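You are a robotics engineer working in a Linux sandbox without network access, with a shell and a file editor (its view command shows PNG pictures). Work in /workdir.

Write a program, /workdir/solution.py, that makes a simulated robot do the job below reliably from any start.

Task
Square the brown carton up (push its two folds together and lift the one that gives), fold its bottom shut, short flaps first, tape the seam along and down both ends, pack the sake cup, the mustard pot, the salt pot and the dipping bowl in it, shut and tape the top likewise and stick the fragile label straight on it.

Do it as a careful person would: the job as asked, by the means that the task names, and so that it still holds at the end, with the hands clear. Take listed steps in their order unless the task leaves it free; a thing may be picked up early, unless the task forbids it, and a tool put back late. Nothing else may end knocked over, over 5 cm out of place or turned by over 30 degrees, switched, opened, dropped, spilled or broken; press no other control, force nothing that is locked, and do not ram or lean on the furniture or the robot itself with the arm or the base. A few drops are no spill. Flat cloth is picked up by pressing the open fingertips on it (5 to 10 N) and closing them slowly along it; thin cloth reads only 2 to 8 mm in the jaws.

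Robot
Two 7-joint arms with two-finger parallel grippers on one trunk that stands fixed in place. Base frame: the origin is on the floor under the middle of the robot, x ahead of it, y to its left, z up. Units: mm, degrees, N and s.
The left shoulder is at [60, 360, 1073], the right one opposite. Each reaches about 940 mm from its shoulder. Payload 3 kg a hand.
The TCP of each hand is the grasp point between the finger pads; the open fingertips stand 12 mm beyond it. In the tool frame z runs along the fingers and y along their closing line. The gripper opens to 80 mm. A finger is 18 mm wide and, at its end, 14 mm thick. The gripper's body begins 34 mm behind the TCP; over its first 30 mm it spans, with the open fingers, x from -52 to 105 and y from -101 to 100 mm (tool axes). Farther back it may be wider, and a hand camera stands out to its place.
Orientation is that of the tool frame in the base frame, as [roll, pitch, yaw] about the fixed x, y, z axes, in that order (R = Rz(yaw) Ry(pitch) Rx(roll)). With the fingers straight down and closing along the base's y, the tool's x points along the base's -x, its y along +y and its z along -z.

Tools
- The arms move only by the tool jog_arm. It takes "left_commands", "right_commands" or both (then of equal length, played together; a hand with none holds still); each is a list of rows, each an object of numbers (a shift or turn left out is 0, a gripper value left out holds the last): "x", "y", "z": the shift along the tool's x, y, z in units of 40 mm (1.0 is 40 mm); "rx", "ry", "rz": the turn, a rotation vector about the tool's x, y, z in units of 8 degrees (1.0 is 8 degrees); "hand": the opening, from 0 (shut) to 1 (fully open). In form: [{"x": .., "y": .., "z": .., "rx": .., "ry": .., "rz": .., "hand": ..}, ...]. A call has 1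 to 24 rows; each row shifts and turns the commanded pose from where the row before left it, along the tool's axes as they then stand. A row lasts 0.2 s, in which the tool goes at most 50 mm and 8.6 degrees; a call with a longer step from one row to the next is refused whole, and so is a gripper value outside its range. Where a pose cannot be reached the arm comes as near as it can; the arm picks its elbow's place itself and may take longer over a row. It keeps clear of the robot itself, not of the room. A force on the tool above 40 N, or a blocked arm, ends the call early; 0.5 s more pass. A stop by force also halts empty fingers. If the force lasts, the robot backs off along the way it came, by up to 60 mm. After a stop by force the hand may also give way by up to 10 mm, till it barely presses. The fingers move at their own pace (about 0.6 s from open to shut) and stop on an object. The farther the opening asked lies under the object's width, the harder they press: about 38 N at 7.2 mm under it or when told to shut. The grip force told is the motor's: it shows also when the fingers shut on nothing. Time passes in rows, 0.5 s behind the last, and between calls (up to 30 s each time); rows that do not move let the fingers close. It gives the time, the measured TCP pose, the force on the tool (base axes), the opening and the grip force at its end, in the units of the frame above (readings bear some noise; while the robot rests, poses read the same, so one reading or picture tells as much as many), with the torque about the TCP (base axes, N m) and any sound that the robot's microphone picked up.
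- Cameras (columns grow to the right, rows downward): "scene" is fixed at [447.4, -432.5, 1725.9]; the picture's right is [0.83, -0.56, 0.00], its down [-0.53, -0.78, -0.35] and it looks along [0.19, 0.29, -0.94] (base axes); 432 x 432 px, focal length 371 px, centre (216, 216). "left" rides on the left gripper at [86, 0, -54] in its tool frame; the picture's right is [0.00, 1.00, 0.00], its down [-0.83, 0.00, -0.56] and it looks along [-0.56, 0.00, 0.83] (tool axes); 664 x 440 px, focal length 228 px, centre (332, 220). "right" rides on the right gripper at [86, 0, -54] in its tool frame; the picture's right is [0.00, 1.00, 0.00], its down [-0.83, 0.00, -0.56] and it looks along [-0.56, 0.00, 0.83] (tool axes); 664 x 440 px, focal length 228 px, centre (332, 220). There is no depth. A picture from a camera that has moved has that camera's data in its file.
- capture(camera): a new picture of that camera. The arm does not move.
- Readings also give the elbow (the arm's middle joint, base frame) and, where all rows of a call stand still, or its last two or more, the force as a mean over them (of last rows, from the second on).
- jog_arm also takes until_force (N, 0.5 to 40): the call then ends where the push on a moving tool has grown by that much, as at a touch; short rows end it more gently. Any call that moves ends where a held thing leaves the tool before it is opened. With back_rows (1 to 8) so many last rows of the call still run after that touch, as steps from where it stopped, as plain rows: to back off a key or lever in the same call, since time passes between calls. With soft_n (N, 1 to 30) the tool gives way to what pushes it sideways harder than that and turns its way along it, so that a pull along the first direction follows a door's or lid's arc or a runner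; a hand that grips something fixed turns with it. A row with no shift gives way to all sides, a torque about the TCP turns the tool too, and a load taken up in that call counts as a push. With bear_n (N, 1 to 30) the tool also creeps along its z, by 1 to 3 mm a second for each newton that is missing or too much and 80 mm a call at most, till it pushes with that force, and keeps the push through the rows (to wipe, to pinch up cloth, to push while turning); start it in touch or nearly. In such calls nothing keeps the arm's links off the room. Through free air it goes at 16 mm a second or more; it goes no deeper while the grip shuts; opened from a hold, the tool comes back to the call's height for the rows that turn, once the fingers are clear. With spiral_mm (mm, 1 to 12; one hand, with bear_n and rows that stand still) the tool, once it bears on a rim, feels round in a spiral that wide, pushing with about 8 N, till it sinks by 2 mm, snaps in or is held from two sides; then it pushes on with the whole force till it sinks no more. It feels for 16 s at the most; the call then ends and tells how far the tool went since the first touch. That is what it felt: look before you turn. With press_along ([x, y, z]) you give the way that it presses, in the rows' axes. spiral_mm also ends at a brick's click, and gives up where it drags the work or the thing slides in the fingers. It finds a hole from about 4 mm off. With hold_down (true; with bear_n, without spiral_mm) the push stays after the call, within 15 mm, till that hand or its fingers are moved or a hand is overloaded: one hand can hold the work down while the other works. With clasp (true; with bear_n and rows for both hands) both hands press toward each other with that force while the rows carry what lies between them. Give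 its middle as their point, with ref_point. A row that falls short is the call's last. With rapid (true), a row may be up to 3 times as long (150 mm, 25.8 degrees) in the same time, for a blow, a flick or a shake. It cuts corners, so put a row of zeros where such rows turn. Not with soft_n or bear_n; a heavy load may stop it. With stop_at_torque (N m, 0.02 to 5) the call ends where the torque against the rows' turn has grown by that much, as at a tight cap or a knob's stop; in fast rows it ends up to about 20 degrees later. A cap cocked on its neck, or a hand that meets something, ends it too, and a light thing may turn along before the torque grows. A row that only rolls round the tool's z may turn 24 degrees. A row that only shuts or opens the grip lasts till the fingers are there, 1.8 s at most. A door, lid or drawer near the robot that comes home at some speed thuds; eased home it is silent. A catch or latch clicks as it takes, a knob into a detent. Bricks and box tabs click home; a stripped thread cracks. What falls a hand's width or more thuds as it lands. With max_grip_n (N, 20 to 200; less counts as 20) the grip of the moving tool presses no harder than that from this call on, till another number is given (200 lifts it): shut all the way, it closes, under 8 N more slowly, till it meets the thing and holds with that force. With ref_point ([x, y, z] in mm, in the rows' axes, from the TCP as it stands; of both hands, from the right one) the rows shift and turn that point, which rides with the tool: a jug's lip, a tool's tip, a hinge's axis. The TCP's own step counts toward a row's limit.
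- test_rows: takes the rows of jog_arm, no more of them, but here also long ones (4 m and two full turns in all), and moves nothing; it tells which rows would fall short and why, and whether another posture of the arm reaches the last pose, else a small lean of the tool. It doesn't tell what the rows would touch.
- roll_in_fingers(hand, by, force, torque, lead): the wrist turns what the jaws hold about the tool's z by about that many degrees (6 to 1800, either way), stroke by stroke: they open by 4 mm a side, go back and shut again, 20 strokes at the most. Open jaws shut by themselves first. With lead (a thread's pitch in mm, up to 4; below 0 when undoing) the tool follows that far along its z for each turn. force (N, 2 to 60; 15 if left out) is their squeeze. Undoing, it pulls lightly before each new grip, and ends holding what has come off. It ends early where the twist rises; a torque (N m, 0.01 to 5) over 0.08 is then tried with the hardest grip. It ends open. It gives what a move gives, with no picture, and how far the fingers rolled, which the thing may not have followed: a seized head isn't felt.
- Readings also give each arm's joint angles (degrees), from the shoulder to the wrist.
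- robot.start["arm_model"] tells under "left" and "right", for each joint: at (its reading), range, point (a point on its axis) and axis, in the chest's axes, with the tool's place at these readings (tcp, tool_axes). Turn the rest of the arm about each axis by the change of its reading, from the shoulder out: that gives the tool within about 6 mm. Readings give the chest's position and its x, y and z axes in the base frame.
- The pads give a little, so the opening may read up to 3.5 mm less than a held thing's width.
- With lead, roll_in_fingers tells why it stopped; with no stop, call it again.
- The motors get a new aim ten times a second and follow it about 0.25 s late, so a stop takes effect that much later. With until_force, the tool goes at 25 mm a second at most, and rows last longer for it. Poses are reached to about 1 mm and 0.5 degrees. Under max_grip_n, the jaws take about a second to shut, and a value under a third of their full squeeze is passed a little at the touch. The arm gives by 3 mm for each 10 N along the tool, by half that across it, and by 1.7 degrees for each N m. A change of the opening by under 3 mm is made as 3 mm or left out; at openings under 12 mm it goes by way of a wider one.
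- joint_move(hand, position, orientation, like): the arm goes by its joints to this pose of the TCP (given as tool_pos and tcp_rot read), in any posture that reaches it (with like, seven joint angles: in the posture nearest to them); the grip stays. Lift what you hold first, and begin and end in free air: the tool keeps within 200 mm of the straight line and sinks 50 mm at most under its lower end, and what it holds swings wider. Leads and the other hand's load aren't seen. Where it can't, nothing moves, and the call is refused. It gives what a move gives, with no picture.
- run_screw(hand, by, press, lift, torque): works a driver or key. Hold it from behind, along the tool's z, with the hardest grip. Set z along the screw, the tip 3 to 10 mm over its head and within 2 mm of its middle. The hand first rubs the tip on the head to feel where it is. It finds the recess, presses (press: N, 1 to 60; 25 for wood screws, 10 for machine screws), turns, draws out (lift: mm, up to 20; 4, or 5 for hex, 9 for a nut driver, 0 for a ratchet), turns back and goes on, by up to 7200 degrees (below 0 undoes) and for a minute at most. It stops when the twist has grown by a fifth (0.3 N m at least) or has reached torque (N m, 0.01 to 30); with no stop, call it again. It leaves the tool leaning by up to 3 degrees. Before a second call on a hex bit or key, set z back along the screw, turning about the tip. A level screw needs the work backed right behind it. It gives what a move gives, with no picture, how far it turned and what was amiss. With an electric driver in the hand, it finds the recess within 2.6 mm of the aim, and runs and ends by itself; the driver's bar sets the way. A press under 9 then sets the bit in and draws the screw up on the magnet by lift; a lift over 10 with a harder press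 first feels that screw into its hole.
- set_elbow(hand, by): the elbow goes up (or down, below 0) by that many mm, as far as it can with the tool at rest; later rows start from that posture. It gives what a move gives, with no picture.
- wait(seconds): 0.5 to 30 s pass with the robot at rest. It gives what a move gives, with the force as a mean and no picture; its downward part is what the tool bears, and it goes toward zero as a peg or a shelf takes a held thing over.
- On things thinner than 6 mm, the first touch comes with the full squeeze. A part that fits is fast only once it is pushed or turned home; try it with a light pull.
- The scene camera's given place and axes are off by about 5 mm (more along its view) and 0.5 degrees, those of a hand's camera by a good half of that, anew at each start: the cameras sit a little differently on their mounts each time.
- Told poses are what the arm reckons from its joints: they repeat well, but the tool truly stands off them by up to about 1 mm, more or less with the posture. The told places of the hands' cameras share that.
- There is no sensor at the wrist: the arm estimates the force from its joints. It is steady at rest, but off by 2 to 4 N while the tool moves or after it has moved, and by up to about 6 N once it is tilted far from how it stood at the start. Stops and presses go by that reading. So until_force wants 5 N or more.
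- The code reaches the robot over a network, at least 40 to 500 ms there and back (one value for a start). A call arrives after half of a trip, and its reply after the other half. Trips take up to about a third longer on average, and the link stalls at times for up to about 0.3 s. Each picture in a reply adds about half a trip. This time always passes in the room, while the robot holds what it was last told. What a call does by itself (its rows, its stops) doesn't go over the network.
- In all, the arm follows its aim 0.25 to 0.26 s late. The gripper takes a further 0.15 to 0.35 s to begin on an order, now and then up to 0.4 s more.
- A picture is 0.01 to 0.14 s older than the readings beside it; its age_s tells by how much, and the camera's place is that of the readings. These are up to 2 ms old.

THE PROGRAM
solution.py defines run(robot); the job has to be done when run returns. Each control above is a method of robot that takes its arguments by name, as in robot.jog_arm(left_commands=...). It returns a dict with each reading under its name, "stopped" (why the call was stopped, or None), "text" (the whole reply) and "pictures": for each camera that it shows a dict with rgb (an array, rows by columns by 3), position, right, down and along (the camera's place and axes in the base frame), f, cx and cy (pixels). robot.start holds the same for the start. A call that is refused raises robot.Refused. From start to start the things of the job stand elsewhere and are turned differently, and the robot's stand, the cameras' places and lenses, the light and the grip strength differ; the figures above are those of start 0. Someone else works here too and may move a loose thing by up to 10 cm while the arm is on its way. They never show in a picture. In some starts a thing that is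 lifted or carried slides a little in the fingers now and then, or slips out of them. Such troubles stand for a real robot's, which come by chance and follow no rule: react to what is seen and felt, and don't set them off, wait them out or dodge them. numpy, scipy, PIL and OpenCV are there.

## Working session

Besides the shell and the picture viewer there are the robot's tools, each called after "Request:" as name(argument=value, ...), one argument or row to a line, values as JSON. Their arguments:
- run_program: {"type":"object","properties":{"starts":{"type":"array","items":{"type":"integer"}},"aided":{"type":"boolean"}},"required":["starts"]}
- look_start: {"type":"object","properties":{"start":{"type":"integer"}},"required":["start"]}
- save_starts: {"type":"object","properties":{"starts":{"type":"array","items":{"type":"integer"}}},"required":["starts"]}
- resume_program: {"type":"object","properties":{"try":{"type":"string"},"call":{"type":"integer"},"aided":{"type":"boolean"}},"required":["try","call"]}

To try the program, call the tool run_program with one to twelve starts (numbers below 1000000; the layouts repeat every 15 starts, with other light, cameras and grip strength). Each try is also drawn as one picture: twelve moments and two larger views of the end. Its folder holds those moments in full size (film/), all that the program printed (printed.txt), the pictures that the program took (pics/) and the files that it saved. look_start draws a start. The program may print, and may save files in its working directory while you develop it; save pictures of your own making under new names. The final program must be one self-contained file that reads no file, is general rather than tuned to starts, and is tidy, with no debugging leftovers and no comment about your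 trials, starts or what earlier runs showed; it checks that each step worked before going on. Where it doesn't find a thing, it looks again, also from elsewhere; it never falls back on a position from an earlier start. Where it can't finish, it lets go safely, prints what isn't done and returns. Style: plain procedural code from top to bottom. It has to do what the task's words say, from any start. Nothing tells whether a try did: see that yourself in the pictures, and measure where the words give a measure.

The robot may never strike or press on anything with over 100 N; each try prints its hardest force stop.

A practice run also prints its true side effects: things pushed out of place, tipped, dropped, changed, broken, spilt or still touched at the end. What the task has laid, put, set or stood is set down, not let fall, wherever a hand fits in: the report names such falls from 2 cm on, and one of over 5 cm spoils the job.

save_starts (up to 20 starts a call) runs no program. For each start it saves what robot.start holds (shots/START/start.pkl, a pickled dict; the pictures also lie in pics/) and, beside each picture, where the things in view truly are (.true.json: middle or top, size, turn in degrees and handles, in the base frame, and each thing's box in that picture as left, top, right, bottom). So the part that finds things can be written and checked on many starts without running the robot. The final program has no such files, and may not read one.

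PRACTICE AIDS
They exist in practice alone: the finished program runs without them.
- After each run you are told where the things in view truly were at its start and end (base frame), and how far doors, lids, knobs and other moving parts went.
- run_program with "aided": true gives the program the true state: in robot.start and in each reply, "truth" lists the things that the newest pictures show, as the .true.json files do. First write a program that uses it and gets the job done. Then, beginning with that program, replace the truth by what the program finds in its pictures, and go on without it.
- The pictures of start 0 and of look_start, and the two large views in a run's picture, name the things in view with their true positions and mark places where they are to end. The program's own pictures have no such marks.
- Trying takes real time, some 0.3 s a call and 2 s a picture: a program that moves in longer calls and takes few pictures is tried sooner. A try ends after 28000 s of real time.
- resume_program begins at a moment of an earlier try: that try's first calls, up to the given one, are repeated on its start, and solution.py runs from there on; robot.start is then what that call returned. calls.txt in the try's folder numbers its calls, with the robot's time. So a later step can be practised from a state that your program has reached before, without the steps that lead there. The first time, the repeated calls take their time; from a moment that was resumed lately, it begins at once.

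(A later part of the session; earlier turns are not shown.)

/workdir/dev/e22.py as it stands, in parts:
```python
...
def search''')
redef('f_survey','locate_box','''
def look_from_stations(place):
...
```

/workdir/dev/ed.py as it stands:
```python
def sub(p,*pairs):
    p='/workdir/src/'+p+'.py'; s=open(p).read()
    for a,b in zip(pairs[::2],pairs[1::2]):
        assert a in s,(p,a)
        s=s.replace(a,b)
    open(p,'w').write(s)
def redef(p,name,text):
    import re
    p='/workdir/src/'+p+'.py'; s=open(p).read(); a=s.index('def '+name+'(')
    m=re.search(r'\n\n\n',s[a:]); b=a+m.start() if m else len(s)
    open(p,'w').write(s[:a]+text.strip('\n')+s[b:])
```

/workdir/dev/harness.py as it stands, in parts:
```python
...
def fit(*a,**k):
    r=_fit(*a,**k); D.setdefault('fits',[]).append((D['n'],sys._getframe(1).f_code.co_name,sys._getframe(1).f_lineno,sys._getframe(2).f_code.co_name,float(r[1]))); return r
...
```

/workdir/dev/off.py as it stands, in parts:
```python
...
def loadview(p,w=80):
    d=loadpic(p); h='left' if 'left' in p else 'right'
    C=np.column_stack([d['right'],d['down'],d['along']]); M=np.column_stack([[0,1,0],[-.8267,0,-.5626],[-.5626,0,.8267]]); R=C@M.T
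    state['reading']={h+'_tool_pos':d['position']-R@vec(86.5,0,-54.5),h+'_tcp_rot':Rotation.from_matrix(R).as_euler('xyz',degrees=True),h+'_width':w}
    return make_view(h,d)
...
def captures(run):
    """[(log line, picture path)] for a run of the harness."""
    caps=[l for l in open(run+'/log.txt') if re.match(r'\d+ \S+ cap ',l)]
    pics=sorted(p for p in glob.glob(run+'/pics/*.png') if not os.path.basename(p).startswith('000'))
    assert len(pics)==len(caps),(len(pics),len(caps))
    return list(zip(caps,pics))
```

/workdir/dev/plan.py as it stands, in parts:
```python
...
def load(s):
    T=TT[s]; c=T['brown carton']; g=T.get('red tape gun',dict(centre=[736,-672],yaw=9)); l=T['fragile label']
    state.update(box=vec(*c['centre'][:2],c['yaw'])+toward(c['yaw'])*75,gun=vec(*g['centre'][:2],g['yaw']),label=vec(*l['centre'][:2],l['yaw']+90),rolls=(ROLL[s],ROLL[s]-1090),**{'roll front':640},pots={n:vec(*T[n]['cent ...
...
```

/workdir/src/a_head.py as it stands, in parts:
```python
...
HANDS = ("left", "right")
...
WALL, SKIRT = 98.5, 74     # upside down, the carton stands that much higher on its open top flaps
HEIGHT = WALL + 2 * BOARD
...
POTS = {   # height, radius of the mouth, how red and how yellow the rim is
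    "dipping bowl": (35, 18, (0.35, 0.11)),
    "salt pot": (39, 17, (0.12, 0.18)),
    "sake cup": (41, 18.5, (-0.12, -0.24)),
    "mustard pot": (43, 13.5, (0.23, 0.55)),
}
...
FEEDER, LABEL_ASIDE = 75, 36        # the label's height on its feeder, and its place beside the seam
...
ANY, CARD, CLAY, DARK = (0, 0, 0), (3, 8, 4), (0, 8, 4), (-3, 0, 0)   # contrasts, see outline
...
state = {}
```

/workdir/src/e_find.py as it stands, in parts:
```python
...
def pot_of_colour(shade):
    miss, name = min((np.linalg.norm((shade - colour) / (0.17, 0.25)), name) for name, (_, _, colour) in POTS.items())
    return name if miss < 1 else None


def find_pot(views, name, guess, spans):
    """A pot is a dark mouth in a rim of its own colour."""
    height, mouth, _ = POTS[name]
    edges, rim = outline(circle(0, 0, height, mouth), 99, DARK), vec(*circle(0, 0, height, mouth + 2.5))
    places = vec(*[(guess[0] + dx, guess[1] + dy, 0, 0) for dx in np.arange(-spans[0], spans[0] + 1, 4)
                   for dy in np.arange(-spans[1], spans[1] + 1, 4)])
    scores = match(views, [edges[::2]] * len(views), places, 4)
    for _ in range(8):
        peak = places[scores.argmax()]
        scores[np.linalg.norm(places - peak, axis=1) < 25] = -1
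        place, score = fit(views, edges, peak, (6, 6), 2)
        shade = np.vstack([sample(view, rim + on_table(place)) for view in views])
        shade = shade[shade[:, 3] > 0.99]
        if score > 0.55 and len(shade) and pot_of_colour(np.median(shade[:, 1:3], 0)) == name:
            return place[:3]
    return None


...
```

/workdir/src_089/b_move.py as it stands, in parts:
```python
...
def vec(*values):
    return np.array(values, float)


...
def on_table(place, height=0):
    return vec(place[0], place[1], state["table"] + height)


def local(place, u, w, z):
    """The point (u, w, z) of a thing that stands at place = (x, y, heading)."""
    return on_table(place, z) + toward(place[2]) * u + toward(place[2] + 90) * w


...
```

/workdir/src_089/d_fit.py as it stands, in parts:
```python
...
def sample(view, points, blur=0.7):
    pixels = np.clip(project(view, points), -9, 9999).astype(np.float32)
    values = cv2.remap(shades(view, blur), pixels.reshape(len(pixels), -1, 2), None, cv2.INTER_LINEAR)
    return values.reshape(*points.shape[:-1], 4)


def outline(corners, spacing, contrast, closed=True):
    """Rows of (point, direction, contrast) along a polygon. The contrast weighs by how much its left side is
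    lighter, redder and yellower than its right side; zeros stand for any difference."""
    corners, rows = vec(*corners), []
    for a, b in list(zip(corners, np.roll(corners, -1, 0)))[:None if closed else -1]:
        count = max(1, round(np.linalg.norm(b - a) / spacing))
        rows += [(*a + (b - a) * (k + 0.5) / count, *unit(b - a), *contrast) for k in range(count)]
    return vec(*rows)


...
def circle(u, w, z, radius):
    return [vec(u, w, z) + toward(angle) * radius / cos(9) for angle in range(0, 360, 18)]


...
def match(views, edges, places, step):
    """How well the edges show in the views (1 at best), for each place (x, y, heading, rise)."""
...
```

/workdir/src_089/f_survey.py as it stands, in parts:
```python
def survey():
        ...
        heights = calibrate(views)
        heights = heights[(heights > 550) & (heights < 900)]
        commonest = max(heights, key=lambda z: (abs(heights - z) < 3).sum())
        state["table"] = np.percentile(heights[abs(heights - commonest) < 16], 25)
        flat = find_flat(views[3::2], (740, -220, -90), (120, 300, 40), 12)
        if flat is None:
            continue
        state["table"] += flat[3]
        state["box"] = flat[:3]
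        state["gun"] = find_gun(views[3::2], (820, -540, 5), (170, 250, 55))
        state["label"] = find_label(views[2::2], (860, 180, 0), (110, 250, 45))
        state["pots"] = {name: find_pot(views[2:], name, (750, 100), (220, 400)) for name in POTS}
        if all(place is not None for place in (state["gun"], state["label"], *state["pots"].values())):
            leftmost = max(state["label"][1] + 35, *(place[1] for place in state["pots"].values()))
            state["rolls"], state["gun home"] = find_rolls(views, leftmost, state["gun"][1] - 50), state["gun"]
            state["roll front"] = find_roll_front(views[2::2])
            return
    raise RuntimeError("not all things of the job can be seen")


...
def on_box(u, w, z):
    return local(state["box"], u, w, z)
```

View /workdir/v/a.png

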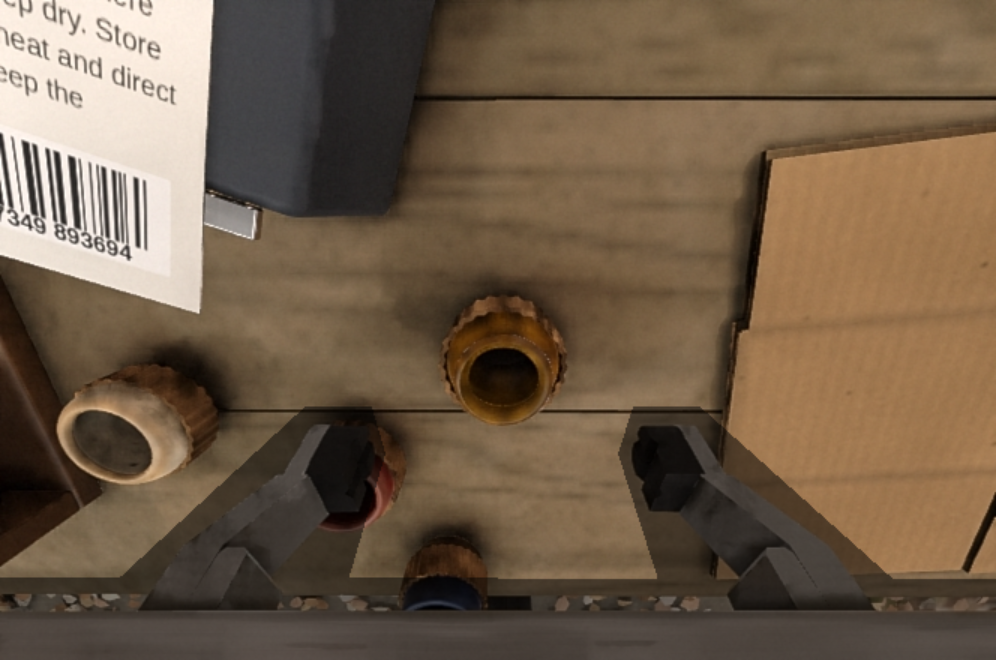

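```bash
cd /workdir/dev; ls ../shots | wc -l; for r in ../runs/*/; do n=$(ls $r/pics 2>/dev/null | wc -l); [ $n -gt 60 ] && echo -n "$(basename $r) "; done; echo; grep -n "pot_of_colour\|SLEEVE\|POTS\[.*\]\[2\]\|glaze" ../src/*.py | cut -c1-170; sed -n 66,140p ../src/e_find.py; cat ../src/j_pack.py
```

```text
15
081_start0 081_start10 081_start12 081_start19 081_start2 081_start24 081_start3 081_start5 081_start8 082_start1 082_start37 082_start4 084_start1 084_start13 084_start19 084_start3 084_start5 085_start45 085_start46 085_start47 085_start48 085_start49 085_start50 085_start52 085_start53 085_start55 085_start56 085_start58 085_start59 088_start60 088_start62 088_start64 088_start65 088_start66 088_start67 088_start69 088_start71 088_start72 088_start73 088_start74 088_start82 
../src/a_head.py:34:SLEEVE = (0.24, 0.3)                 # how red and how yellow a pot's card sleeve is
../src/e_find.py:35:def pot_of_colour(shade):
../src/e_find.py:53:        if score > 0.55 and len(shade) and pot_of_colour(np.median(shade[:, 1:3], 0)) == name:
../src/e_find.py:60:    (height, radius, glaze), R, sight = POTS[name], turn(toward(mouth + 90), lean), unit(view["eye"] - on_table(place))
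../src/e_find.py:63:    sleeve = np.vstack([outline(rings[0], 99, LIGHT), outline(rings[1], 99, (0, *10 * unit(vec(*glaze) - SLEEVE)))])
../src/e_find.py:83:    score, *place = max(balls)   # upside down, it shows neither its mouth nor its glaze


def find_fallen_pot(views, name, solids):
    """A pot that has rolled over shows as a ball where none of the solids is. Gives its place and its axis."""
    balls, fits = [], []
    for tile in itertools.product(range(570, 960, 40), np.arange(-200, state["rolls"][0] + 40, 40)):
        rings = [circle(0, 0, 0, 26) @ axes(view["eye"] - on_table(tile), X).T + Z * 24 for view in views]
        edges = [np.vstack([outline(ring, 99, contrast) for contrast in (CLAY, ANY, ANY)]) for ring in rings]
        places = vec(*[(tile[0] + dx, tile[1] + dy, 0, 0) for dx, dy in itertools.product(range(-20, 20, 2), repeat=2)])
        scores = match(views, edges, places, 6) * (gap_to(places + (0, 0, state["table"], 20), solids) > 0)
        balls.append((scores.max(), *places[scores.argmax(), :3]))
    for (_, *ball), mouth, lean in itertools.product(sorted(balls)[-3:], range(0, 360, 15), (52, 90, 126)):
        place, score = fit(views, [pot_edges(view, name, ball, mouth, lean) for view in views], ball, (9, 9), 3)
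        fits.append((score, *place[:3], mouth, lean))
    score, *place, mouth, lean = max(fits)
    if score > 0.62:
        return vec(*place), turn(toward(mouth + 90), lean) @ Z
    score, *place = max(balls)   # upside down, it shows neither its mouth nor its glaze
    return (vec(*place), -Z) if score > 0.53 else None


def find_rolls(views, left_of, right_of):
    """The y of both paper rolls' axes, which lie beyond these. If they don't show, they are taken to lie close by."""
    lowest, highest, edges = left_of + 40, right_of - 40 + ROLLS_APART, []
    middle = (lowest + highest) / 2
    for view in views:
        axis = vec(0, 0 if view["hand"] == "left" else -ROLLS_APART, ROLL_HEIGHT)
        sight = (view["eye"] - on_table((0, middle)) - axis) * (0, 1, 1)
        angle = np.degrees(np.arccos(ROLL_RADIUS / np.linalg.norm(sight)))
        flanks = [axis + turn(X, side * angle) @ unit(sight) * ROLL_RADIUS for side in (1, -1)]
        edges.append(np.vstack([outline([flank - X * 100, flank + X * 100], 15, ANY, False) for flank in flanks]))
    place, score = fit(views, edges, (800, middle), (0, abs(highest - middle)), 2)
    return (place[1], place[1] - ROLLS_APART) if score > 0.6 else (left_of + 80, right_of - 120)


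def find_roll_front(views):
    """The x of the end plate that stands ahead of the left paper roll. If it doesn't show, the roll fills the bench."""
    arc = [Z * ROLL_HEIGHT + vec(20, ROLL_RADIUS * cos(angle), ROLL_RADIUS * sin(angle)) for angle in range(30, 151, 6)]
    edges = np.vstack([outline(arc, 99, (2, 0, 4), False), outline(rectangle(0, 14, -60, 60, 91), 8, ANY)])
    place, score = fit(views, edges, (650, state["rolls"][0]), (100, 0), 2)
    return place[0] if score > 0.46 else 400


def box_faces(base, short, long, skew=0):
    """Walls and upper flaps of the standing carton, each as (corner, side, side). The flaps' angles count inward
    from upright; skew is by how much the corners are off square."""
    walls, flaps = [], []
    for heading in (0, 90, 180, 270):
        out, along, end = toward(heading), toward(heading + 90), heading % 180 == 0
        depth, half = (HALF_LENGTH, HALF_WIDTH) if end else (HALF_WIDTH, HALF_LENGTH)
        hinge, angle = (base + WALL, short) if end else (base + WALL + BOARD, long)
        walls.append((out * (depth + BOARD) - along * (half + BOARD), along * 2 * (half + BOARD), Z * hinge))
        flaps.append((out * (depth + 2) - along * (half - 2) + Z * (hinge + BOARD * sin(angle)), along * 2 * (half - 2),
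                      (Z * cos(angle) - out * sin(angle)) * FLAP))
    return vec(*walls, *flaps) @ vec(X, toward(90 + skew), Z)


def unhidden(rows, view, place, faces):
    """Those rows of an outline that none of the faces hides from the camera."""
    eye = turn(Z, -place[2]) @ (view["eye"] - on_table(place))
    keep = np.ones(len(rows), bool)
    for corner, a, b in faces:
        to_face = np.linalg.inv(np.column_stack([a, b, unit(np.cross(a, b))]))
        start, end = (rows[:, :3] - corner) @ to_face.T, to_face @ (eye - corner)
        crossing = (start + (end - start) * start[:, 2:] / (start[:, 2:] - end[2]))[:, :2]
        keep &= (start[:, 2] * np.sign(end[2]) > -1) | (abs(crossing - 0.5) > 0.505).any(1)
    return rows[keep]


def find_box(views, guess, spans, shape):
    def fit_faces(place, skew, with_flaps, spans, step):
        faces = box_faces(*shape, skew)
        rows = [outline([c + b, c, c + a], 20 if with_flaps else 10, ANY, False) for c, a, b in faces[:4]]
        if shape[2] == 90:
            rows.append(outline([(*c[:2], shape[0] + HEIGHT - 1) for c, _, _ in faces[:4]], 10, ANY))
# ---------------------------------------------------------------- packing

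def fetch_pot(name):
    """Take the pot with the right hand, held for packing. False if it first had to be found or moved within reach."""
    state["keep out"], state["standing"] = [solid(state["box"], HALF_LENGTH + 125, 400)], open_box(state["box"])
    hold = best_hold(state["pots"][name], obstacles(name), ("right",), (30,))
    if hold[0] > 4:
        return pick_pot(name, hold)
    free_pots([name])
    return False


def in_box(u, w, z, roll=0, pivot=0, opening=None):
    """The right hand's pose in the carton with the TCP at (u, w, z) and the camera over the nearer long wall, then
    rolled about a point pivot above the TCP so that the fingers swing toward greater u. The gripper is as long as
    the carton, so only this reaches the ends."""
    rolled = turn(toward(state["box"][2] + 90), -roll)
    return on_box(u, w, z + pivot) - rolled @ Z * pivot, rolled @ tilted(state["box"][2] + 90 * np.sign(w), 30), opening


def look_in_box():
    return [look_from("right", on_box(0, 0, 290), tilted(180, 34))]


def set_in(name, u, across, roll):
    """Fetch a pot and stand it on the carton's floor; across gives w at three heights on its way down.
    False if it slipped and stands elsewhere in the carton."""
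    floor = (2 * BOARD if roll else BOARD) + 14 * abs(sin(roll))
    way = [in_box(u, w, floor + POT_GRIP + height, roll, -POT_GRIP) for w, height in zip(across, (190, 45, 0))]
    for _ in range(12):
        try:
            if fetch_pot(name):
                travel("right", way[0], 240)
                move(right=way[1], mm=15)
                move(right=way[2], mm=4, until_force=15)
                require(aim("right")[0][2] < way[2][0][2] + 15, f"something is in the {name}'s way in the carton")
                let_go("right", width("right") + 11)
                move(right=shifted(aim("right"), Z * 30), mm=10)
                return True
        except Slip as slip:
            leave_pot(slip.args[0])
            if slip.args[0] == "right" and find_pot(look_in_box(), name, state["box"], (60, 88)) is not None:
                return False
            search_pots()
    raise RuntimeError(f"the {name} could not be packed")


def push_to_end(side, w):
    """Put the shut fingers beside the pot just set down, and open them to slide it to that end."""
    move(right=in_box(0, w, 78, -12 * side, 60))
    shut("right", 20)
    move(right=[in_box(0, w, 44, -12 * side, 60), in_box(0, w, 44, 8 * side, 60)], mm=8, deg=4)
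    move(right=[in_box(0, w, 44, 8 * side, 60, opening) for opening in range(14, 57, 6)], mm=1)
    move(right=in_box(0, w, 80, opening=46), mm=10)


def pack_pots():
    places = (("dipping bowl", 32, (-18, -37, -43), 17), ("mustard pot", -32, (-16, -33, -38), -17),
              ("salt pot", 0, (25, 44, 26), 0), ("sake cup", 0, (-18, -37, -41), 0))
    stood = {}
    for name, u, across, roll in places:
        if set_in(name, u, across, roll):
            if roll:
                push_to_end(np.sign(roll), across[-1])
            move(right=in_box(0, across[0], 250), mm=20)
            stood[name] = 72 * np.sign(u), 0.7 * across[-1], 0
        del state["pots"][name]
        locate_box(0, -27, -42)
    views = look_in_box()
    for name, spot in stood.items():
        mouth = outline(circle(0, 0, POTS[name][0] + BOARD, POTS[name][1]), 99, ANY)
        require(fit(views, mouth, on_box(*spot)[:2], (27, 32), 3)[1] > 0.7, f"the {name} doesn't stand in the carton")
```

```bash
cd /workdir/dev; cat > col2.py <<'EOF'
from off import *
rows=[]
for run in sorted(glob.glob('/workdir/runs/08[1-8]_*')):
    if not os.path.exists(run+'/at_make_room.pkl') or len(glob.glob(run+'/pics/*.png'))<12 or not os.path.exists(run+'/at_survey.pkl'): continue
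    d=pickle.load(open(run+'/at_make_room.pkl','rb')); state.update(d)
    try: C=captures(run)
    except AssertionError as e: print(run,e); continue
    sv=[loadview(p) for l,p in C[:8]]
    pts=vec(*[local(d['box'],u,w,12) for u in range(-150,151,30) for w in range(-100,101,25)])
    card={}
    for h in HANDS:
        s=np.vstack([sample(v,pts) for v in sv if v['hand']==h]); s=s[s[:,3]>.99]; card[h]=np.median(s[:,:3],0) if len(s)>20 else None
    def add(kind,views,name,pl):
        height,mouth,_=POTS[name]
        rim=vec(*circle(0,0,height,mouth+2.5))+on_table(pl)
        for h in HANDS:
            vs=[v for v in views if v['hand']==h]
            if not vs: continue
            s=np.vstack([sample(v,rim) for v in vs]); s=s[s[:,3]>.99]
            if len(s)>=10: rows.append((os.path.basename(run),kind,h,name,np.median(s[:,:3],0),card[h],fit(vs,outline(circle(0,0,height,mouth),99,DARK),pl,(2,2),1)[1]))
    for name,pl in d['pots'].items(): add('survey',sv,name,pl)
    L=open(run+'/log.txt').read().split('\n'); P=dict((l.strip(),p) for l,p in C)
    for a,b in zip(L,L[1:]):
        m=re.match(r"\s+find_pot \['(.*)'\] -> \[(.*)\]",b)
        if m and 'pick_pot' in a and a.strip() in P: add('close',[loadview(P[a.strip()])],m[1],vec(*map(float,m[2].split())))
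pickle.dump(rows,open('col2.pkl','wb')); print(len(rows))
EOF
python col2.py; cat > col3.py <<'EOF'
import pickle,numpy as np
np.set_printoptions(precision=2,suppress=True,linewidth=170)
R=[r for r in pickle.load(open('col2.pkl','rb')) if r[5] is not None]
cards=np.array([r[5] for r in R]); print('card',cards.mean(0),cards.std(0),cards.min(0),cards.max(0))
for name in sorted({r[3] for r in R}):
    for kind in ('survey','close'):
        A=np.array([r[4] for r in R if r[3]==name and r[1]==kind]); B=np.array([r[4]-r[5] for r in R if r[3]==name and r[1]==kind]); S=np.array([r[6] for r in R if r[3]==name and r[1]==kind])
        print(name[:5],kind,len(A),'raw',A.mean(0),A.std(0),A.min(0),A.max(0),'\n      rel',B.mean(0),B.std(0),B.min(0),B.max(0),'score',np.percentile(S,[0,5,50]))
EOF
python col3.py
```

```text
321
card [4.99 0.17 0.27] [0.09 0.04 0.04] [4.77 0.07 0.18] [5.22 0.27 0.34]
dippi survey 38 raw [4.72 0.35 0.12] [0.12 0.04 0.03] [4.38 0.23 0.04] [4.96 0.42 0.17] 
      rel [-0.27  0.18 -0.15] [0.11 0.02 0.01] [-0.6   0.13 -0.19] [-0.05  0.23 -0.13] score [0.38 0.64 0.86]
dippi close 41 raw [4.57 0.4  0.13] [0.14 0.04 0.03] [4.24 0.34 0.06] [4.89 0.51 0.19] 
      rel [-0.41  0.23 -0.15] [0.12 0.02 0.02] [-0.66  0.16 -0.2 ] [-0.17  0.27 -0.11] score [0.88 0.91 0.93]
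musta survey 31 raw [4.61 0.24 0.58] [0.09 0.03 0.05] [4.4  0.14 0.49] [4.81 0.31 0.67] 
      rel [-0.39  0.07  0.31] [0.08 0.01 0.05] [-0.55  0.05  0.18] [-0.12  0.09  0.38] score [0.3  0.78 0.85]
musta close 40 raw [4.32 0.27 0.64] [0.17 0.05 0.06] [3.86 0.18 0.52] [4.63 0.37 0.75] 
      rel [-0.66  0.09  0.36] [0.15 0.01 0.07] [-0.94  0.07  0.2 ] [-0.32  0.12  0.46] score [0.72 0.79 0.89]
sake  survey 42 raw [ 4.81 -0.09 -0.2 ] [0.1  0.04 0.04] [ 4.51 -0.19 -0.32] [ 4.99 -0.01 -0.11] 
      rel [-0.18 -0.26 -0.47] [0.1  0.02 0.03] [-0.55 -0.33 -0.57] [ 0.07 -0.22 -0.41] score [0.31 0.45 0.89]
sake  close 35 raw [ 4.61 -0.13 -0.25] [0.14 0.05 0.03] [ 4.35 -0.24 -0.3 ] [ 4.89 -0.04 -0.19] 
      rel [-0.36 -0.3  -0.53] [0.11 0.02 0.03] [-0.59 -0.35 -0.59] [-0.12 -0.26 -0.49] score [0.84 0.89 0.93]
salt  survey 41 raw [5.12 0.12 0.19] [0.08 0.03 0.03] [4.96 0.04 0.12] [5.3  0.18 0.24] 
      rel [ 0.12 -0.05 -0.08] [0.06 0.01 0.01] [-0.   -0.08 -0.13] [ 0.25 -0.03 -0.05] score [0.35 0.51 0.85]
salt  close 53 raw [4.99 0.14 0.21] [0.11 0.04 0.03] [4.7  0.05 0.15] [5.21 0.23 0.29] 
      rel [ 0.   -0.03 -0.06] [0.11 0.01 0.01] [-0.3  -0.05 -0.09] [ 0.22 -0.02 -0.03] score [0.81 0.84 0.88]
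```

```bash
cd /workdir/dev; sed -n 1,36p ../src/a_head.py; python - <<'EOF'
from ed import *
sub('d_fit','''def outline(corners, spacing''','''def colours(view, points):
    """How red and how yellow those of the points are that the view shows."""
    seen = sample(view, points)
    return seen[seen[:, 3] > 0.99, 1:3]


def outline(corners, spacing''')
sub('e_find','''        shade = np.vstack([sample(view, rim + on_table(place)) for view in views])
        shade = shade[shade[:, 3] > 0.99]
        if score > 0.55 and len(shade) and pot_of_colour(np.median(shade[:, 1:3], 0)) == name:''','''        glaze = np.vstack([colours(view, rim + on_table(place)) - state["card"][view["hand"]] for view in views])
        if score > 0.55 and len(glaze) and pot_of_colour(np.median(glaze, 0)) == name:''',
'''    """A pot is a dark mouth in a rim of its own colour."""''','''    """A pot is a dark mouth in a rim of its own colour. Taken against the carton's, that holds in any light."""''')
sub('f_survey','''        state["box"] = flat[:3]
''','''        state["box"] = flat[:3]
        card = vec(*[local(flat, u, w, 12) for u in range(-150, 151, 30) for w in range(-100, 101, 25)])
        state["card"] = {hand: np.median(np.vstack([colours(view, card) for view in views[k::2]]), 0) for k, hand in enumerate(HANDS)}
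''')
EOF
cat ../src/i_tape.py
```

```text
"""Square up a flat carton, tape its bottom, pack four pots, tape its top and label it.

Units are mm, degrees and N, in the robot's base frame. A pose is (TCP position, tool axes as columns,
opening or None). The carton's own axes are u (along the seam), w (across it) and z (up from the table).
"""
import itertools
import re
from contextlib import suppress

import cv2
import numpy as np
from scipy.optimize import least_squares
from scipy.spatial.transform import Rotation

X, Y, Z = np.eye(3)
HANDS = ("left", "right")
LOWEST_HEADING = {"left": -60, "right": 55}   # each wrist turns through one circle from here
ARM = 717        # from the shoulder to the wrist, at the most
FREE_PACE = 35   # mm a row, in free air only

HALF_LENGTH, HALF_WIDTH, BOARD, FLAP = 105, 75, 3.5, 75
WALL, SKIRT = 98.5, 74     # upside down, the carton stands that much higher on its open top flaps
HEIGHT = WALL + 2 * BOARD
WORK_SPOT = (672, -180)    # both hands reach all round the carton here
ACROSS, ALONG = -90, -20   # the seam's heading for short flaps and packing, and for long flaps and tape

POTS = {   # height, radius of the mouth, how red and how yellow the rim is
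    "dipping bowl": (35, 18, (0.35, 0.11)),
    "salt pot": (39, 17, (0.12, 0.18)),
    "sake cup": (41, 18.5, (-0.12, -0.24)),
    "mustard pot": (43, 13.5, (0.23, 0.55)),
}
HIGHEST_GRIP = {"dipping bowl": 40, "salt pot": 36, "sake cup": 42, "mustard pot": 48}
SLEEVE = (0.24, 0.3)                 # how red and how yellow a pot's card sleeve is
POT_RADIUS, POT_GRIP = 27.5, 30      # with the TCP that high, the fingertips hold a pot's card sleeve
FEEDER, LABEL_ASIDE = 75, 36        # the label's height on its feeder, and its place beside the seam
# ---------------------------------------------------------------- tape

def gun_grip(place, lift=0):
    return local(place, GUN_GRIP, -17, 29 + lift), tilted(place[2] + 180, GUN_TILT), None


def tail_grip(place, side=1):
    """A hold of the end of the gun's handle, from which it can swing."""
    return local(place, -130, -17 * side, 29 if side else 19), tilted(90 + (place[2] - 90) % 180), None


def shut_box():
    return solid(state["box"], HALF_LENGTH + BOARD, HALF_WIDTH + BOARD, SKIRT + HEIGHT)


def gun_room(pose):
    """The room that the right hand, opened for the handle, has there from the paper roll and from the carton."""
    return [gap_to(hand_balls("right", shifted(pose, 0, 56)), [thing]).min() for thing in (fixtures()[-1], shut_box())]


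def grippable(place, spare, grip=gun_grip):
    """The nearest place at which the hand gets at the gun's handle with that much to spare."""
    while np.linalg.norm(wrist("right", grip(place))[0] - shoulder("right")) > ARM - spare:
        place = place - X * 2
    while gun_room(grip(place))[1] < spare - 3:
        place = place - Y * 2
    while gun_room(grip(place))[0] < spare - 3:
        place = place + Y * 2
    return place


def grip_handle(pose):
    travel("right", shifted(pose, Z * 45, 56), 220)
    return not move(right=pose, mm=8, until_force=12) and 19 < shut("right", 200) < 29


def locate_gun():
    for shift in (-130, -190):
        view = look_from("right", on_table(state["gun"], 300) + X * shift, tilted(180, 8))
        place = find_gun([view], state["gun"], (110, 110, 40))
        if place is not None:
            if np.linalg.norm((place - state["gun"])[:2]) > 35:   # someone else has given it a new place
                state["gun home"] = place
            state["gun"] = place
            return place
    raise RuntimeError("the tape gun can't be seen")


def right_gun(place, side):
    """Lift the gun by its tail till it hangs, and lay it down between carton and paper roll, hub up and nose ahead."""
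    grip, nose = tail_grip(place, side), on_table((850, (state["box"][1] - 50 + state["rolls"][1]) / 2), 29)
    R = turn(Z, 90 - 90 * side - place[2]) @ grip[1]
    arc = [(nose - X * 285 * cos(a) + Z * 268 * sin(a), turn(Y, -a / 2) @ R, None) for a in range(90, -1, -10)]
    if grip_handle(grip):
        hanging = [between("right", shifted(grip, Z * 300), shifted(arc[0], Z * 30), part) for part in np.linspace(0, 1, 6)]
        with suppress(Slip):
            move(right=[drawn_in("right", pose) for pose in hanging] + arc, mm=12, deg=6)
    let_go("right", 56)


def topple_gun(place):
    """Take the upright gun by its tail and tip it over, onto its plate if there is room."""
    def room(side):
        balls = vec(*[(*local(place, u, 70 * side, 30), 35) for u in (-120, 36, 140)])
        return min(0, *gap_to(balls, [fixtures()[-1], shut_box()]))

    grip, side = tail_grip(place, 0), max((1, -1), key=room)
    if grip_handle(grip):
        with suppress(Slip):
            move(right=(grip[0] + Z * 45, turn(toward(place[2]), -42 * side) @ grip[1], None), mm=6, deg=5)
    let_go("right", 56)


def recover_gun():
    """Find the gun after it has slipped out of the fingers, and bring it to lie so that it can be taken again."""
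    let_go("right", 56)
    for attempt in range(8):
        views = [look_from("right", on_table((x, y), 380 + 5 * attempt), tilted(*way))
                 for x, y, *way in ((800, -420, 350, 30), (700, -470, 180, 28), (560, -420, 180, 15))]
        for side in (1, -1, 0):
            place = find_gun(views, (750, -430, 35), (240, 260, 180), side)
            if place is not None:
                break
        else:
            continue
        handy = side > 0 and -100 < place[2] < 170
        grip, state["gun"] = gun_grip if handy else lambda at: tail_grip(at, side), place
        if (grippable(place, 3, grip) != place).any():
            drag(local(place, 36, 9.5 * side, 57 if side else 110), grippable(place, 20, grip) - place, [shut_box()])
        elif handy:
            return
        elif side:
            right_gun(place, side)
        else:
            topple_gun(place)
    raise RuntimeError("the tape gun fell and could not be got back")


def drag_gun(goal):
    """Slide the gun over the table: by the end of its handle if the hand has room there, else by its hub."""
    grip, shift = tail_grip(state["gun"]), (goal - state["gun"]) * (1, 1, 0)
    if min(reach_to_spare("right", grip), *gun_room(grip), *gun_room(shifted(grip, shift))) < 3:
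        drag(local(state["gun"], 36, 9.5, 57), shift)
    else:
        if grip_handle(grip):
            with suppress(Slip):
                move(right=shifted(aim("right"), shift), mm=8)
        let_go("right", 56)
    state["gun"] = goal


def lay_gun(place, slowly_from=12):
    move(right=gun_grip(place, slowly_from), mm=20)
    move(right=gun_grip(place, -6), mm=2, until_force=9)
    let_go("right", 56)
    move(right=gun_grip(place, 150), mm=20)
    state["gun"] = place


def take_gun():
    """Grip the gun's handle and lift it, anew if it slides in the fingers. Gives the place to put it back in."""
    def handle_pixels():
        shade = shades(look("right"), 1.5)[280:380, 200:460]
        return shade[..., 1] - shade[..., 2] > 0.3

    for attempt in range(8):
        place = locate_gun()
        if (grippable(place, 3) != place).any():
            drag_gun(grippable(place, 12))
        elif not grip_handle(gun_grip(place)):
            let_go("right", 56)
        else:
            rest, before = grippable(state["gun home"], 8), handle_pixels()
            state["taken at"]["right"] = gun_grip(rest)
            lift = 150 if abs(place[2] - rest[2]) < 30 else 210   # to swing round, it has to clear the carton
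            way = [between("right", gun_grip(place, lift), gun_grip(rest, lift), part) for part in (0, 0.5, 1)]
            move(right=[drawn_in("right", pose) for pose in way], mm=10)
            if attempt > 2 or (before != handle_pixels()).sum() < 0.25 * before.sum():
                return rest
            lay_gun(rest, 70)
    raise RuntimeError("the tape gun could not be picked up")


def return_gun():
    for _ in range(3):
        if np.linalg.norm((locate_gun() - state["gun home"])[:2]) < 30:
            return
        drag_gun(state["gun home"] + (state["gun"] - state["gun home"]) * 0.15)
    raise RuntimeError("the tape gun isn't back in its place")


def gun_at(u, z, lean, w=0):
    """The pose that has the gun's roller at (u, w, z) of the carton, its handle leaning toward the robot."""
    along = toward(state["box"][2])
    nose, back = along * sin(lean) - Z * cos(lean), along * cos(lean) + Z * sin(lean)
    R = axes(np.cross(back, nose), back) @ turn(Y, GUN_TILT)
    return on_box(u, w, z) - nose * (143 - GUN_GRIP) + back * 33, R, None


def feel_wall(us, z, lean):
    """Edge the roller through these u till the tape is heard to take on an end of the carton, or that end is felt.
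    Gives the u at which it bears lightly, or None."""
    way, pushes, state["heard"] = np.sign(us[-1] - us[0]), [], ""
    for u in us:
        move(right=gun_at(u, z, lean), mm=3)
        pushes.append(-way * force("right") @ toward(state["box"][2]))
        if "rip" in state["heard"] or len(pushes) > 2 and pushes[-1] - min(pushes[1:]) > 5.5:
            return u + way
    return None


def begin_strip(top):
    """Roll the tape up the far end and to the middle of the seam. Gives the u of that end as the roller felt it and
    the roller's height, or None if the tape didn't take."""
    move(right=[gun_at(150, top + 30, 5), gun_at(135, top - 45, 5)], mm=25, deg=6)
    weight = force("right")[2]
    wall = feel_wall(range(131, 99, -2), top - 45, 5)
    if wall is None:
        move(right=gun_at(150, top - 45, 5), mm=10)
        return None
    end = wall - 6
    move(right=gun_at(wall, top, 5), mm=5)
    move(right=[gun_at(end + 7 * cos(a), top + 7 * sin(a), 5 + a / 9) for a in (30, 60, 90)] + [gun_at(end - 20, top + 7, 15)], mm=3)
    level = top + 7
    while force("right")[2] - weight < 11 and level > top - 2:
        level -= 1
        move(right=gun_at(end - 20, level, 15), mm=3)
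    move(right=gun_at(0, level, 15), mm=6)
    if "rip" in state["heard"] and "snap" not in state["heard"]:
        return end, level
    move(right=gun_at(0, top + 40, 5), mm=10)
    return None


def end_strip(top, far_end, level):
    """Roll the tape on and down the near end, and tip the gun till its blade cuts. False if it broke before."""
    end = far_end - 2 * (HALF_LENGTH + BOARD)
    move(right=[gun_at(u, level - 1, lean) for u, lean in ((-40, 30), (-80, 45), (end, 55))], mm=10, deg=3)
    corner = [gun_at(end - off, top + up, lean) for off, up, lean in ((5, 5.5, 62), (10, 3, 69), (17, -2, 76), (17, -9, 76))]
    move(shifted(aim("left"), -Z * 4), corner, mm=4)
    whole = "snap" not in state["heard"]
    wall = feel_wall(end + np.arange(-16, 6, 1.2), top - 9, 76) or end + 5
    move(right=gun_at(wall + 1.5, top - 48, 76), mm=3)
    move(right=[gun_at(wall + 0.5, top - 48, lean) for lean in range(70, 39, -5)], mm=6)
    move(right=[gun_at(-160, top - 48, 37), gun_at(-160, top + 40, 20)], mm=10)
    return whole


def taped(top):
    """Look at the carton from both ends: does the tape run along the seam and down both of them?"""
    views, end = [], HALF_LENGTH + BOARD
    for hand, side in zip(HANDS, (-1, 1)):
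        views.append(look_from(hand, on_box(230 * side, 0, top + 140), tilted(state["box"][2] + 90 - 90 * side)))
        travel(hand, station(hand, state["box"]), 260)

    def orange(view, u, z):
        shade = sample(view, vec(*[on_box(u, w, z) for w in (-10, 0, 10, -50, -40, 40, 50)]), 1.5)
        return np.median(shade[:3, 1:3].sum(1)) - np.median(shade[3:, 1:3].sum(1)) > 0.12

    return (all(orange(views[0], u, top) or orange(views[1], u, top) for u in range(-90, 91, 30))
            and all(orange(view, side * end, top - depth) for view, side in zip(views, (-1, 1)) for depth in (15, 35)))


def hold_beside_seam(top):
    press = tips_at(on_box(0, 50, top - 7), tilted(state["box"][2] + 90, -42), 70, edge=9)
    move(left=shifted(aim("left"), Z * 15), mm=5)
    move(left=[shifted(aim("left"), Z * 50 + toward(state["box"][2] + 90) * 80), shifted(press, Z * 30)], mm=20)
    move(left=press, mm=5)


def lay_strip(top):
    """While the left hand holds the carton, tape it from its far end to its near end, and lay the gun down.
    True if the tape went on in one piece."""
    rest = take_gun()
    halfway = between("right", gun_grip(rest, 250), gun_at(60, top + 40, 5, -170), 0.5)
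    move(right=[halfway, gun_at(150, top + 30, 5, -150)], mm=25, deg=6)
    begun, whole = begin_strip(top) or begin_strip(top), False
    if begun:
        hold_beside_seam(top)
        whole = end_strip(top, *begun)
    else:
        move(right=gun_at(150, top + 40, 5), mm=10)
    move(right=[gun_at(-40, top + 40, 5, -170), halfway, gun_grip(rest, 150)], mm=25, deg=6)
    lay_gun(rest)
    return whole


def tape_seam(base):
    for attempt in range(8):
        try:
            whole = lay_strip(base + HEIGHT)
        except Slip:
            recover_gun()
            continue
        move(left=shifted(aim("left"), Z * 80 + toward(state["box"][2] + 90) * 40), mm=20)
        locate_box(base, 90, 90)
        if (whole or attempt > 1) and taped(base + HEIGHT):
            return
        fold_long_flaps(base, 20, HANDS)
        hold_seam(base)
    raise RuntimeError("the tape doesn't cover the seam and both ends")
```

```bash
cd /workdir/dev; python - <<'EOF'
from ed import *
sub('a_head','''POTS = {   # height, radius of the mouth, how red and how yellow the rim is
    "dipping bowl": (35, 18, (0.35, 0.11)),
    "salt pot": (39, 17, (0.12, 0.18)),
    "sake cup": (41, 18.5, (-0.12, -0.24)),
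    "mustard pot": (43, 13.5, (0.23, 0.55)),
}''','''POTS = {   # height, radius of the mouth, how much redder and yellower than the carton the rim is
    "dipping bowl": (35, 18, (0.2, -0.15)),
    "salt pot": (39, 17, (-0.04, -0.07)),
    "sake cup": (41, 18.5, (-0.28, -0.5)),
    "mustard pot": (43, 13.5, (0.08, 0.33)),
}''','''SLEEVE = (0.24, 0.3)                 # how red and how yellow a pot's card sleeve is''','''SLEEVE = (0.08, 0.05)                # the same for a pot's card sleeve''',
'''HIGHEST_GRIP = {"dipping bowl": 40, "salt pot": 36, "sake cup": 42, "mustard pot": 48}
SLEEVE = (0.08, 0.05)                # the same for a pot's card sleeve
''','''SLEEVE = (0.08, 0.05)                # the same for a pot's card sleeve
HIGHEST_GRIP = {"dipping bowl": 40, "salt pot": 36, "sake cup": 42, "mustard pot": 48}
''',"FEEDER, LABEL_ASIDE = 75, 36        #","FEEDER, LABEL_ASIDE = 75, 36         #")
EOF
cat > tp2.py <<'EOF'
from off import *
for run in sorted(glob.glob('/workdir/runs/08[58]_*')):
    C=captures(run); out=''
    T=[(int(l.split()[0]),p) for l,p in C]
    L=open(run+'/log.txt').read().split('\n')
    for nxt,top in (('open_top',SKIRT+HEIGHT),('stick_label',HEIGHT)):
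        if not os.path.exists(f'{run}/at_{nxt}.pkl'): continue
        d=pickle.load(open(f'{run}/at_{nxt}.pkl','rb')); state.update(d)
        views=[loadview(p) for n,p in T if n<=d['n']][-2:]
        def orange(view,u,z):
            shade = sample(view, vec(*[on_box(u, w, z) for w in (-10, 0, 10, -50, -40, 40, 50)]), 1.5)
            return np.median(shade[:3, 1:3].sum(1)) - np.median(shade[3:, 1:3].sum(1))
        out+=f" | top {min(max(orange(views[0],u,top),orange(views[1],u,top)) for u in range(-90,91,30)):.2f} ends {vec(*[orange(v,s*108.5,top-dd) for v,s in zip(views,(-1,1)) for dd in (15,35)])}"
    print(os.path.basename(run)[4:],out)
EOF
python tp2.py
```

```text
start45  | top 0.29 ends [0.7  0.69 0.7  0.68] | top 0.32 ends [0.71 0.73 0.66 0.63]
start46  | top 0.37 ends [0.73 0.72 0.56 0.56] | top 0.43 ends [0.74 0.75 0.56 0.54]
start47  | top 0.43 ends [0.75 0.71 0.62 0.58]
start48  | top 0.54 ends [0.73 0.75 0.4  0.39] | top 0.54 ends [0.76 0.74 0.43 0.41]
start49  | top 0.33 ends [0.7  0.68 0.69 0.67] | top 0.44 ends [0.7  0.67 0.65 0.62]
start50  | top 0.37 ends [0.71 0.69 0.63 0.6 ]
start52  | top 0.40 ends [0.69 0.67 0.7  0.69]
start53  | top 0.33 ends [0.69 0.64 0.67 0.66] | top 0.40 ends [0.69 0.71 0.62 0.58]
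start55  | top 0.51 ends [0.74 0.74 0.51 0.5 ] | top 0.55 ends [0.76 0.75 0.55 0.5 ]
start56  | top 0.31 ends [0.66 0.64 0.76 0.76] | top 0.31 ends [0.71 0.66 0.66 0.64]
start58  | top 0.43 ends [0.75 0.7  0.62 0.59] | top 0.48 ends [0.73 0.71 0.5  0.46]
start59  | top 0.53 ends [0.71 0.71 0.41 0.41] | top 0.56 ends [0.72 0.72 0.51 0.48]
start60  | top 0.29 ends [0.68 0.66 0.7  0.68] | top 0.35 ends [0.72 0.73 0.68 0.6 ]
start62  | top 0.36 ends [0.73 0.7  0.77 0.77] | top 0.38 ends [0.77 0.76 0.71 0.67]
start64  | top 0.38 ends [0.71 0.66 0.69 0.67] | top 0.42 ends [0.74 0.72 0.66 0.63]
start65  | top 0.37 ends [0.7  0.69 0.69 0.68] | top 0.40 ends [0.74 0.71 0.61 0.54]
start66  | top 0.42 ends [0.74 0.72 0.63 0.6 ] | top 0.47 ends [0.75 0.74 0.54 0.51]
start67  | top 0.56 ends [0.73 0.73 0.45 0.43] | top 0.56 ends [0.76 0.74 0.51 0.47]
start69  | top 0.39 ends [0.71 0.71 0.63 0.62] | top 0.45 ends [0.74 0.75 0.56 0.56]
start71  | top 0.34 ends [0.71 0.69 0.68 0.67] | top 0.40 ends [0.71 0.68 0.63 0.6 ]
start72  | top 0.48 ends [0.75 0.75 0.41 0.41] | top 0.52 ends [0.8  0.77 0.44 0.43]
start73  | top 0.40 ends [0.65 0.65 0.68 0.66] | top 0.41 ends [0.76 0.74 0.62 0.59]
start74  | top 0.36 ends [0.68 0.67 0.65 0.62] | top 0.42 ends [0.75 0.76 0.62 0.58]
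start82  | top 0.34 ends [0.7  0.65 0.64 0.64] | top 0.43 ends [0.72 0.72 0.62 0.57]
```

```bash
cd /workdir/dev; ./build; df -h /workdir | tail -1
```

```text
built 1803
/dev/vda        252G  3.3G   78G   5% /
```

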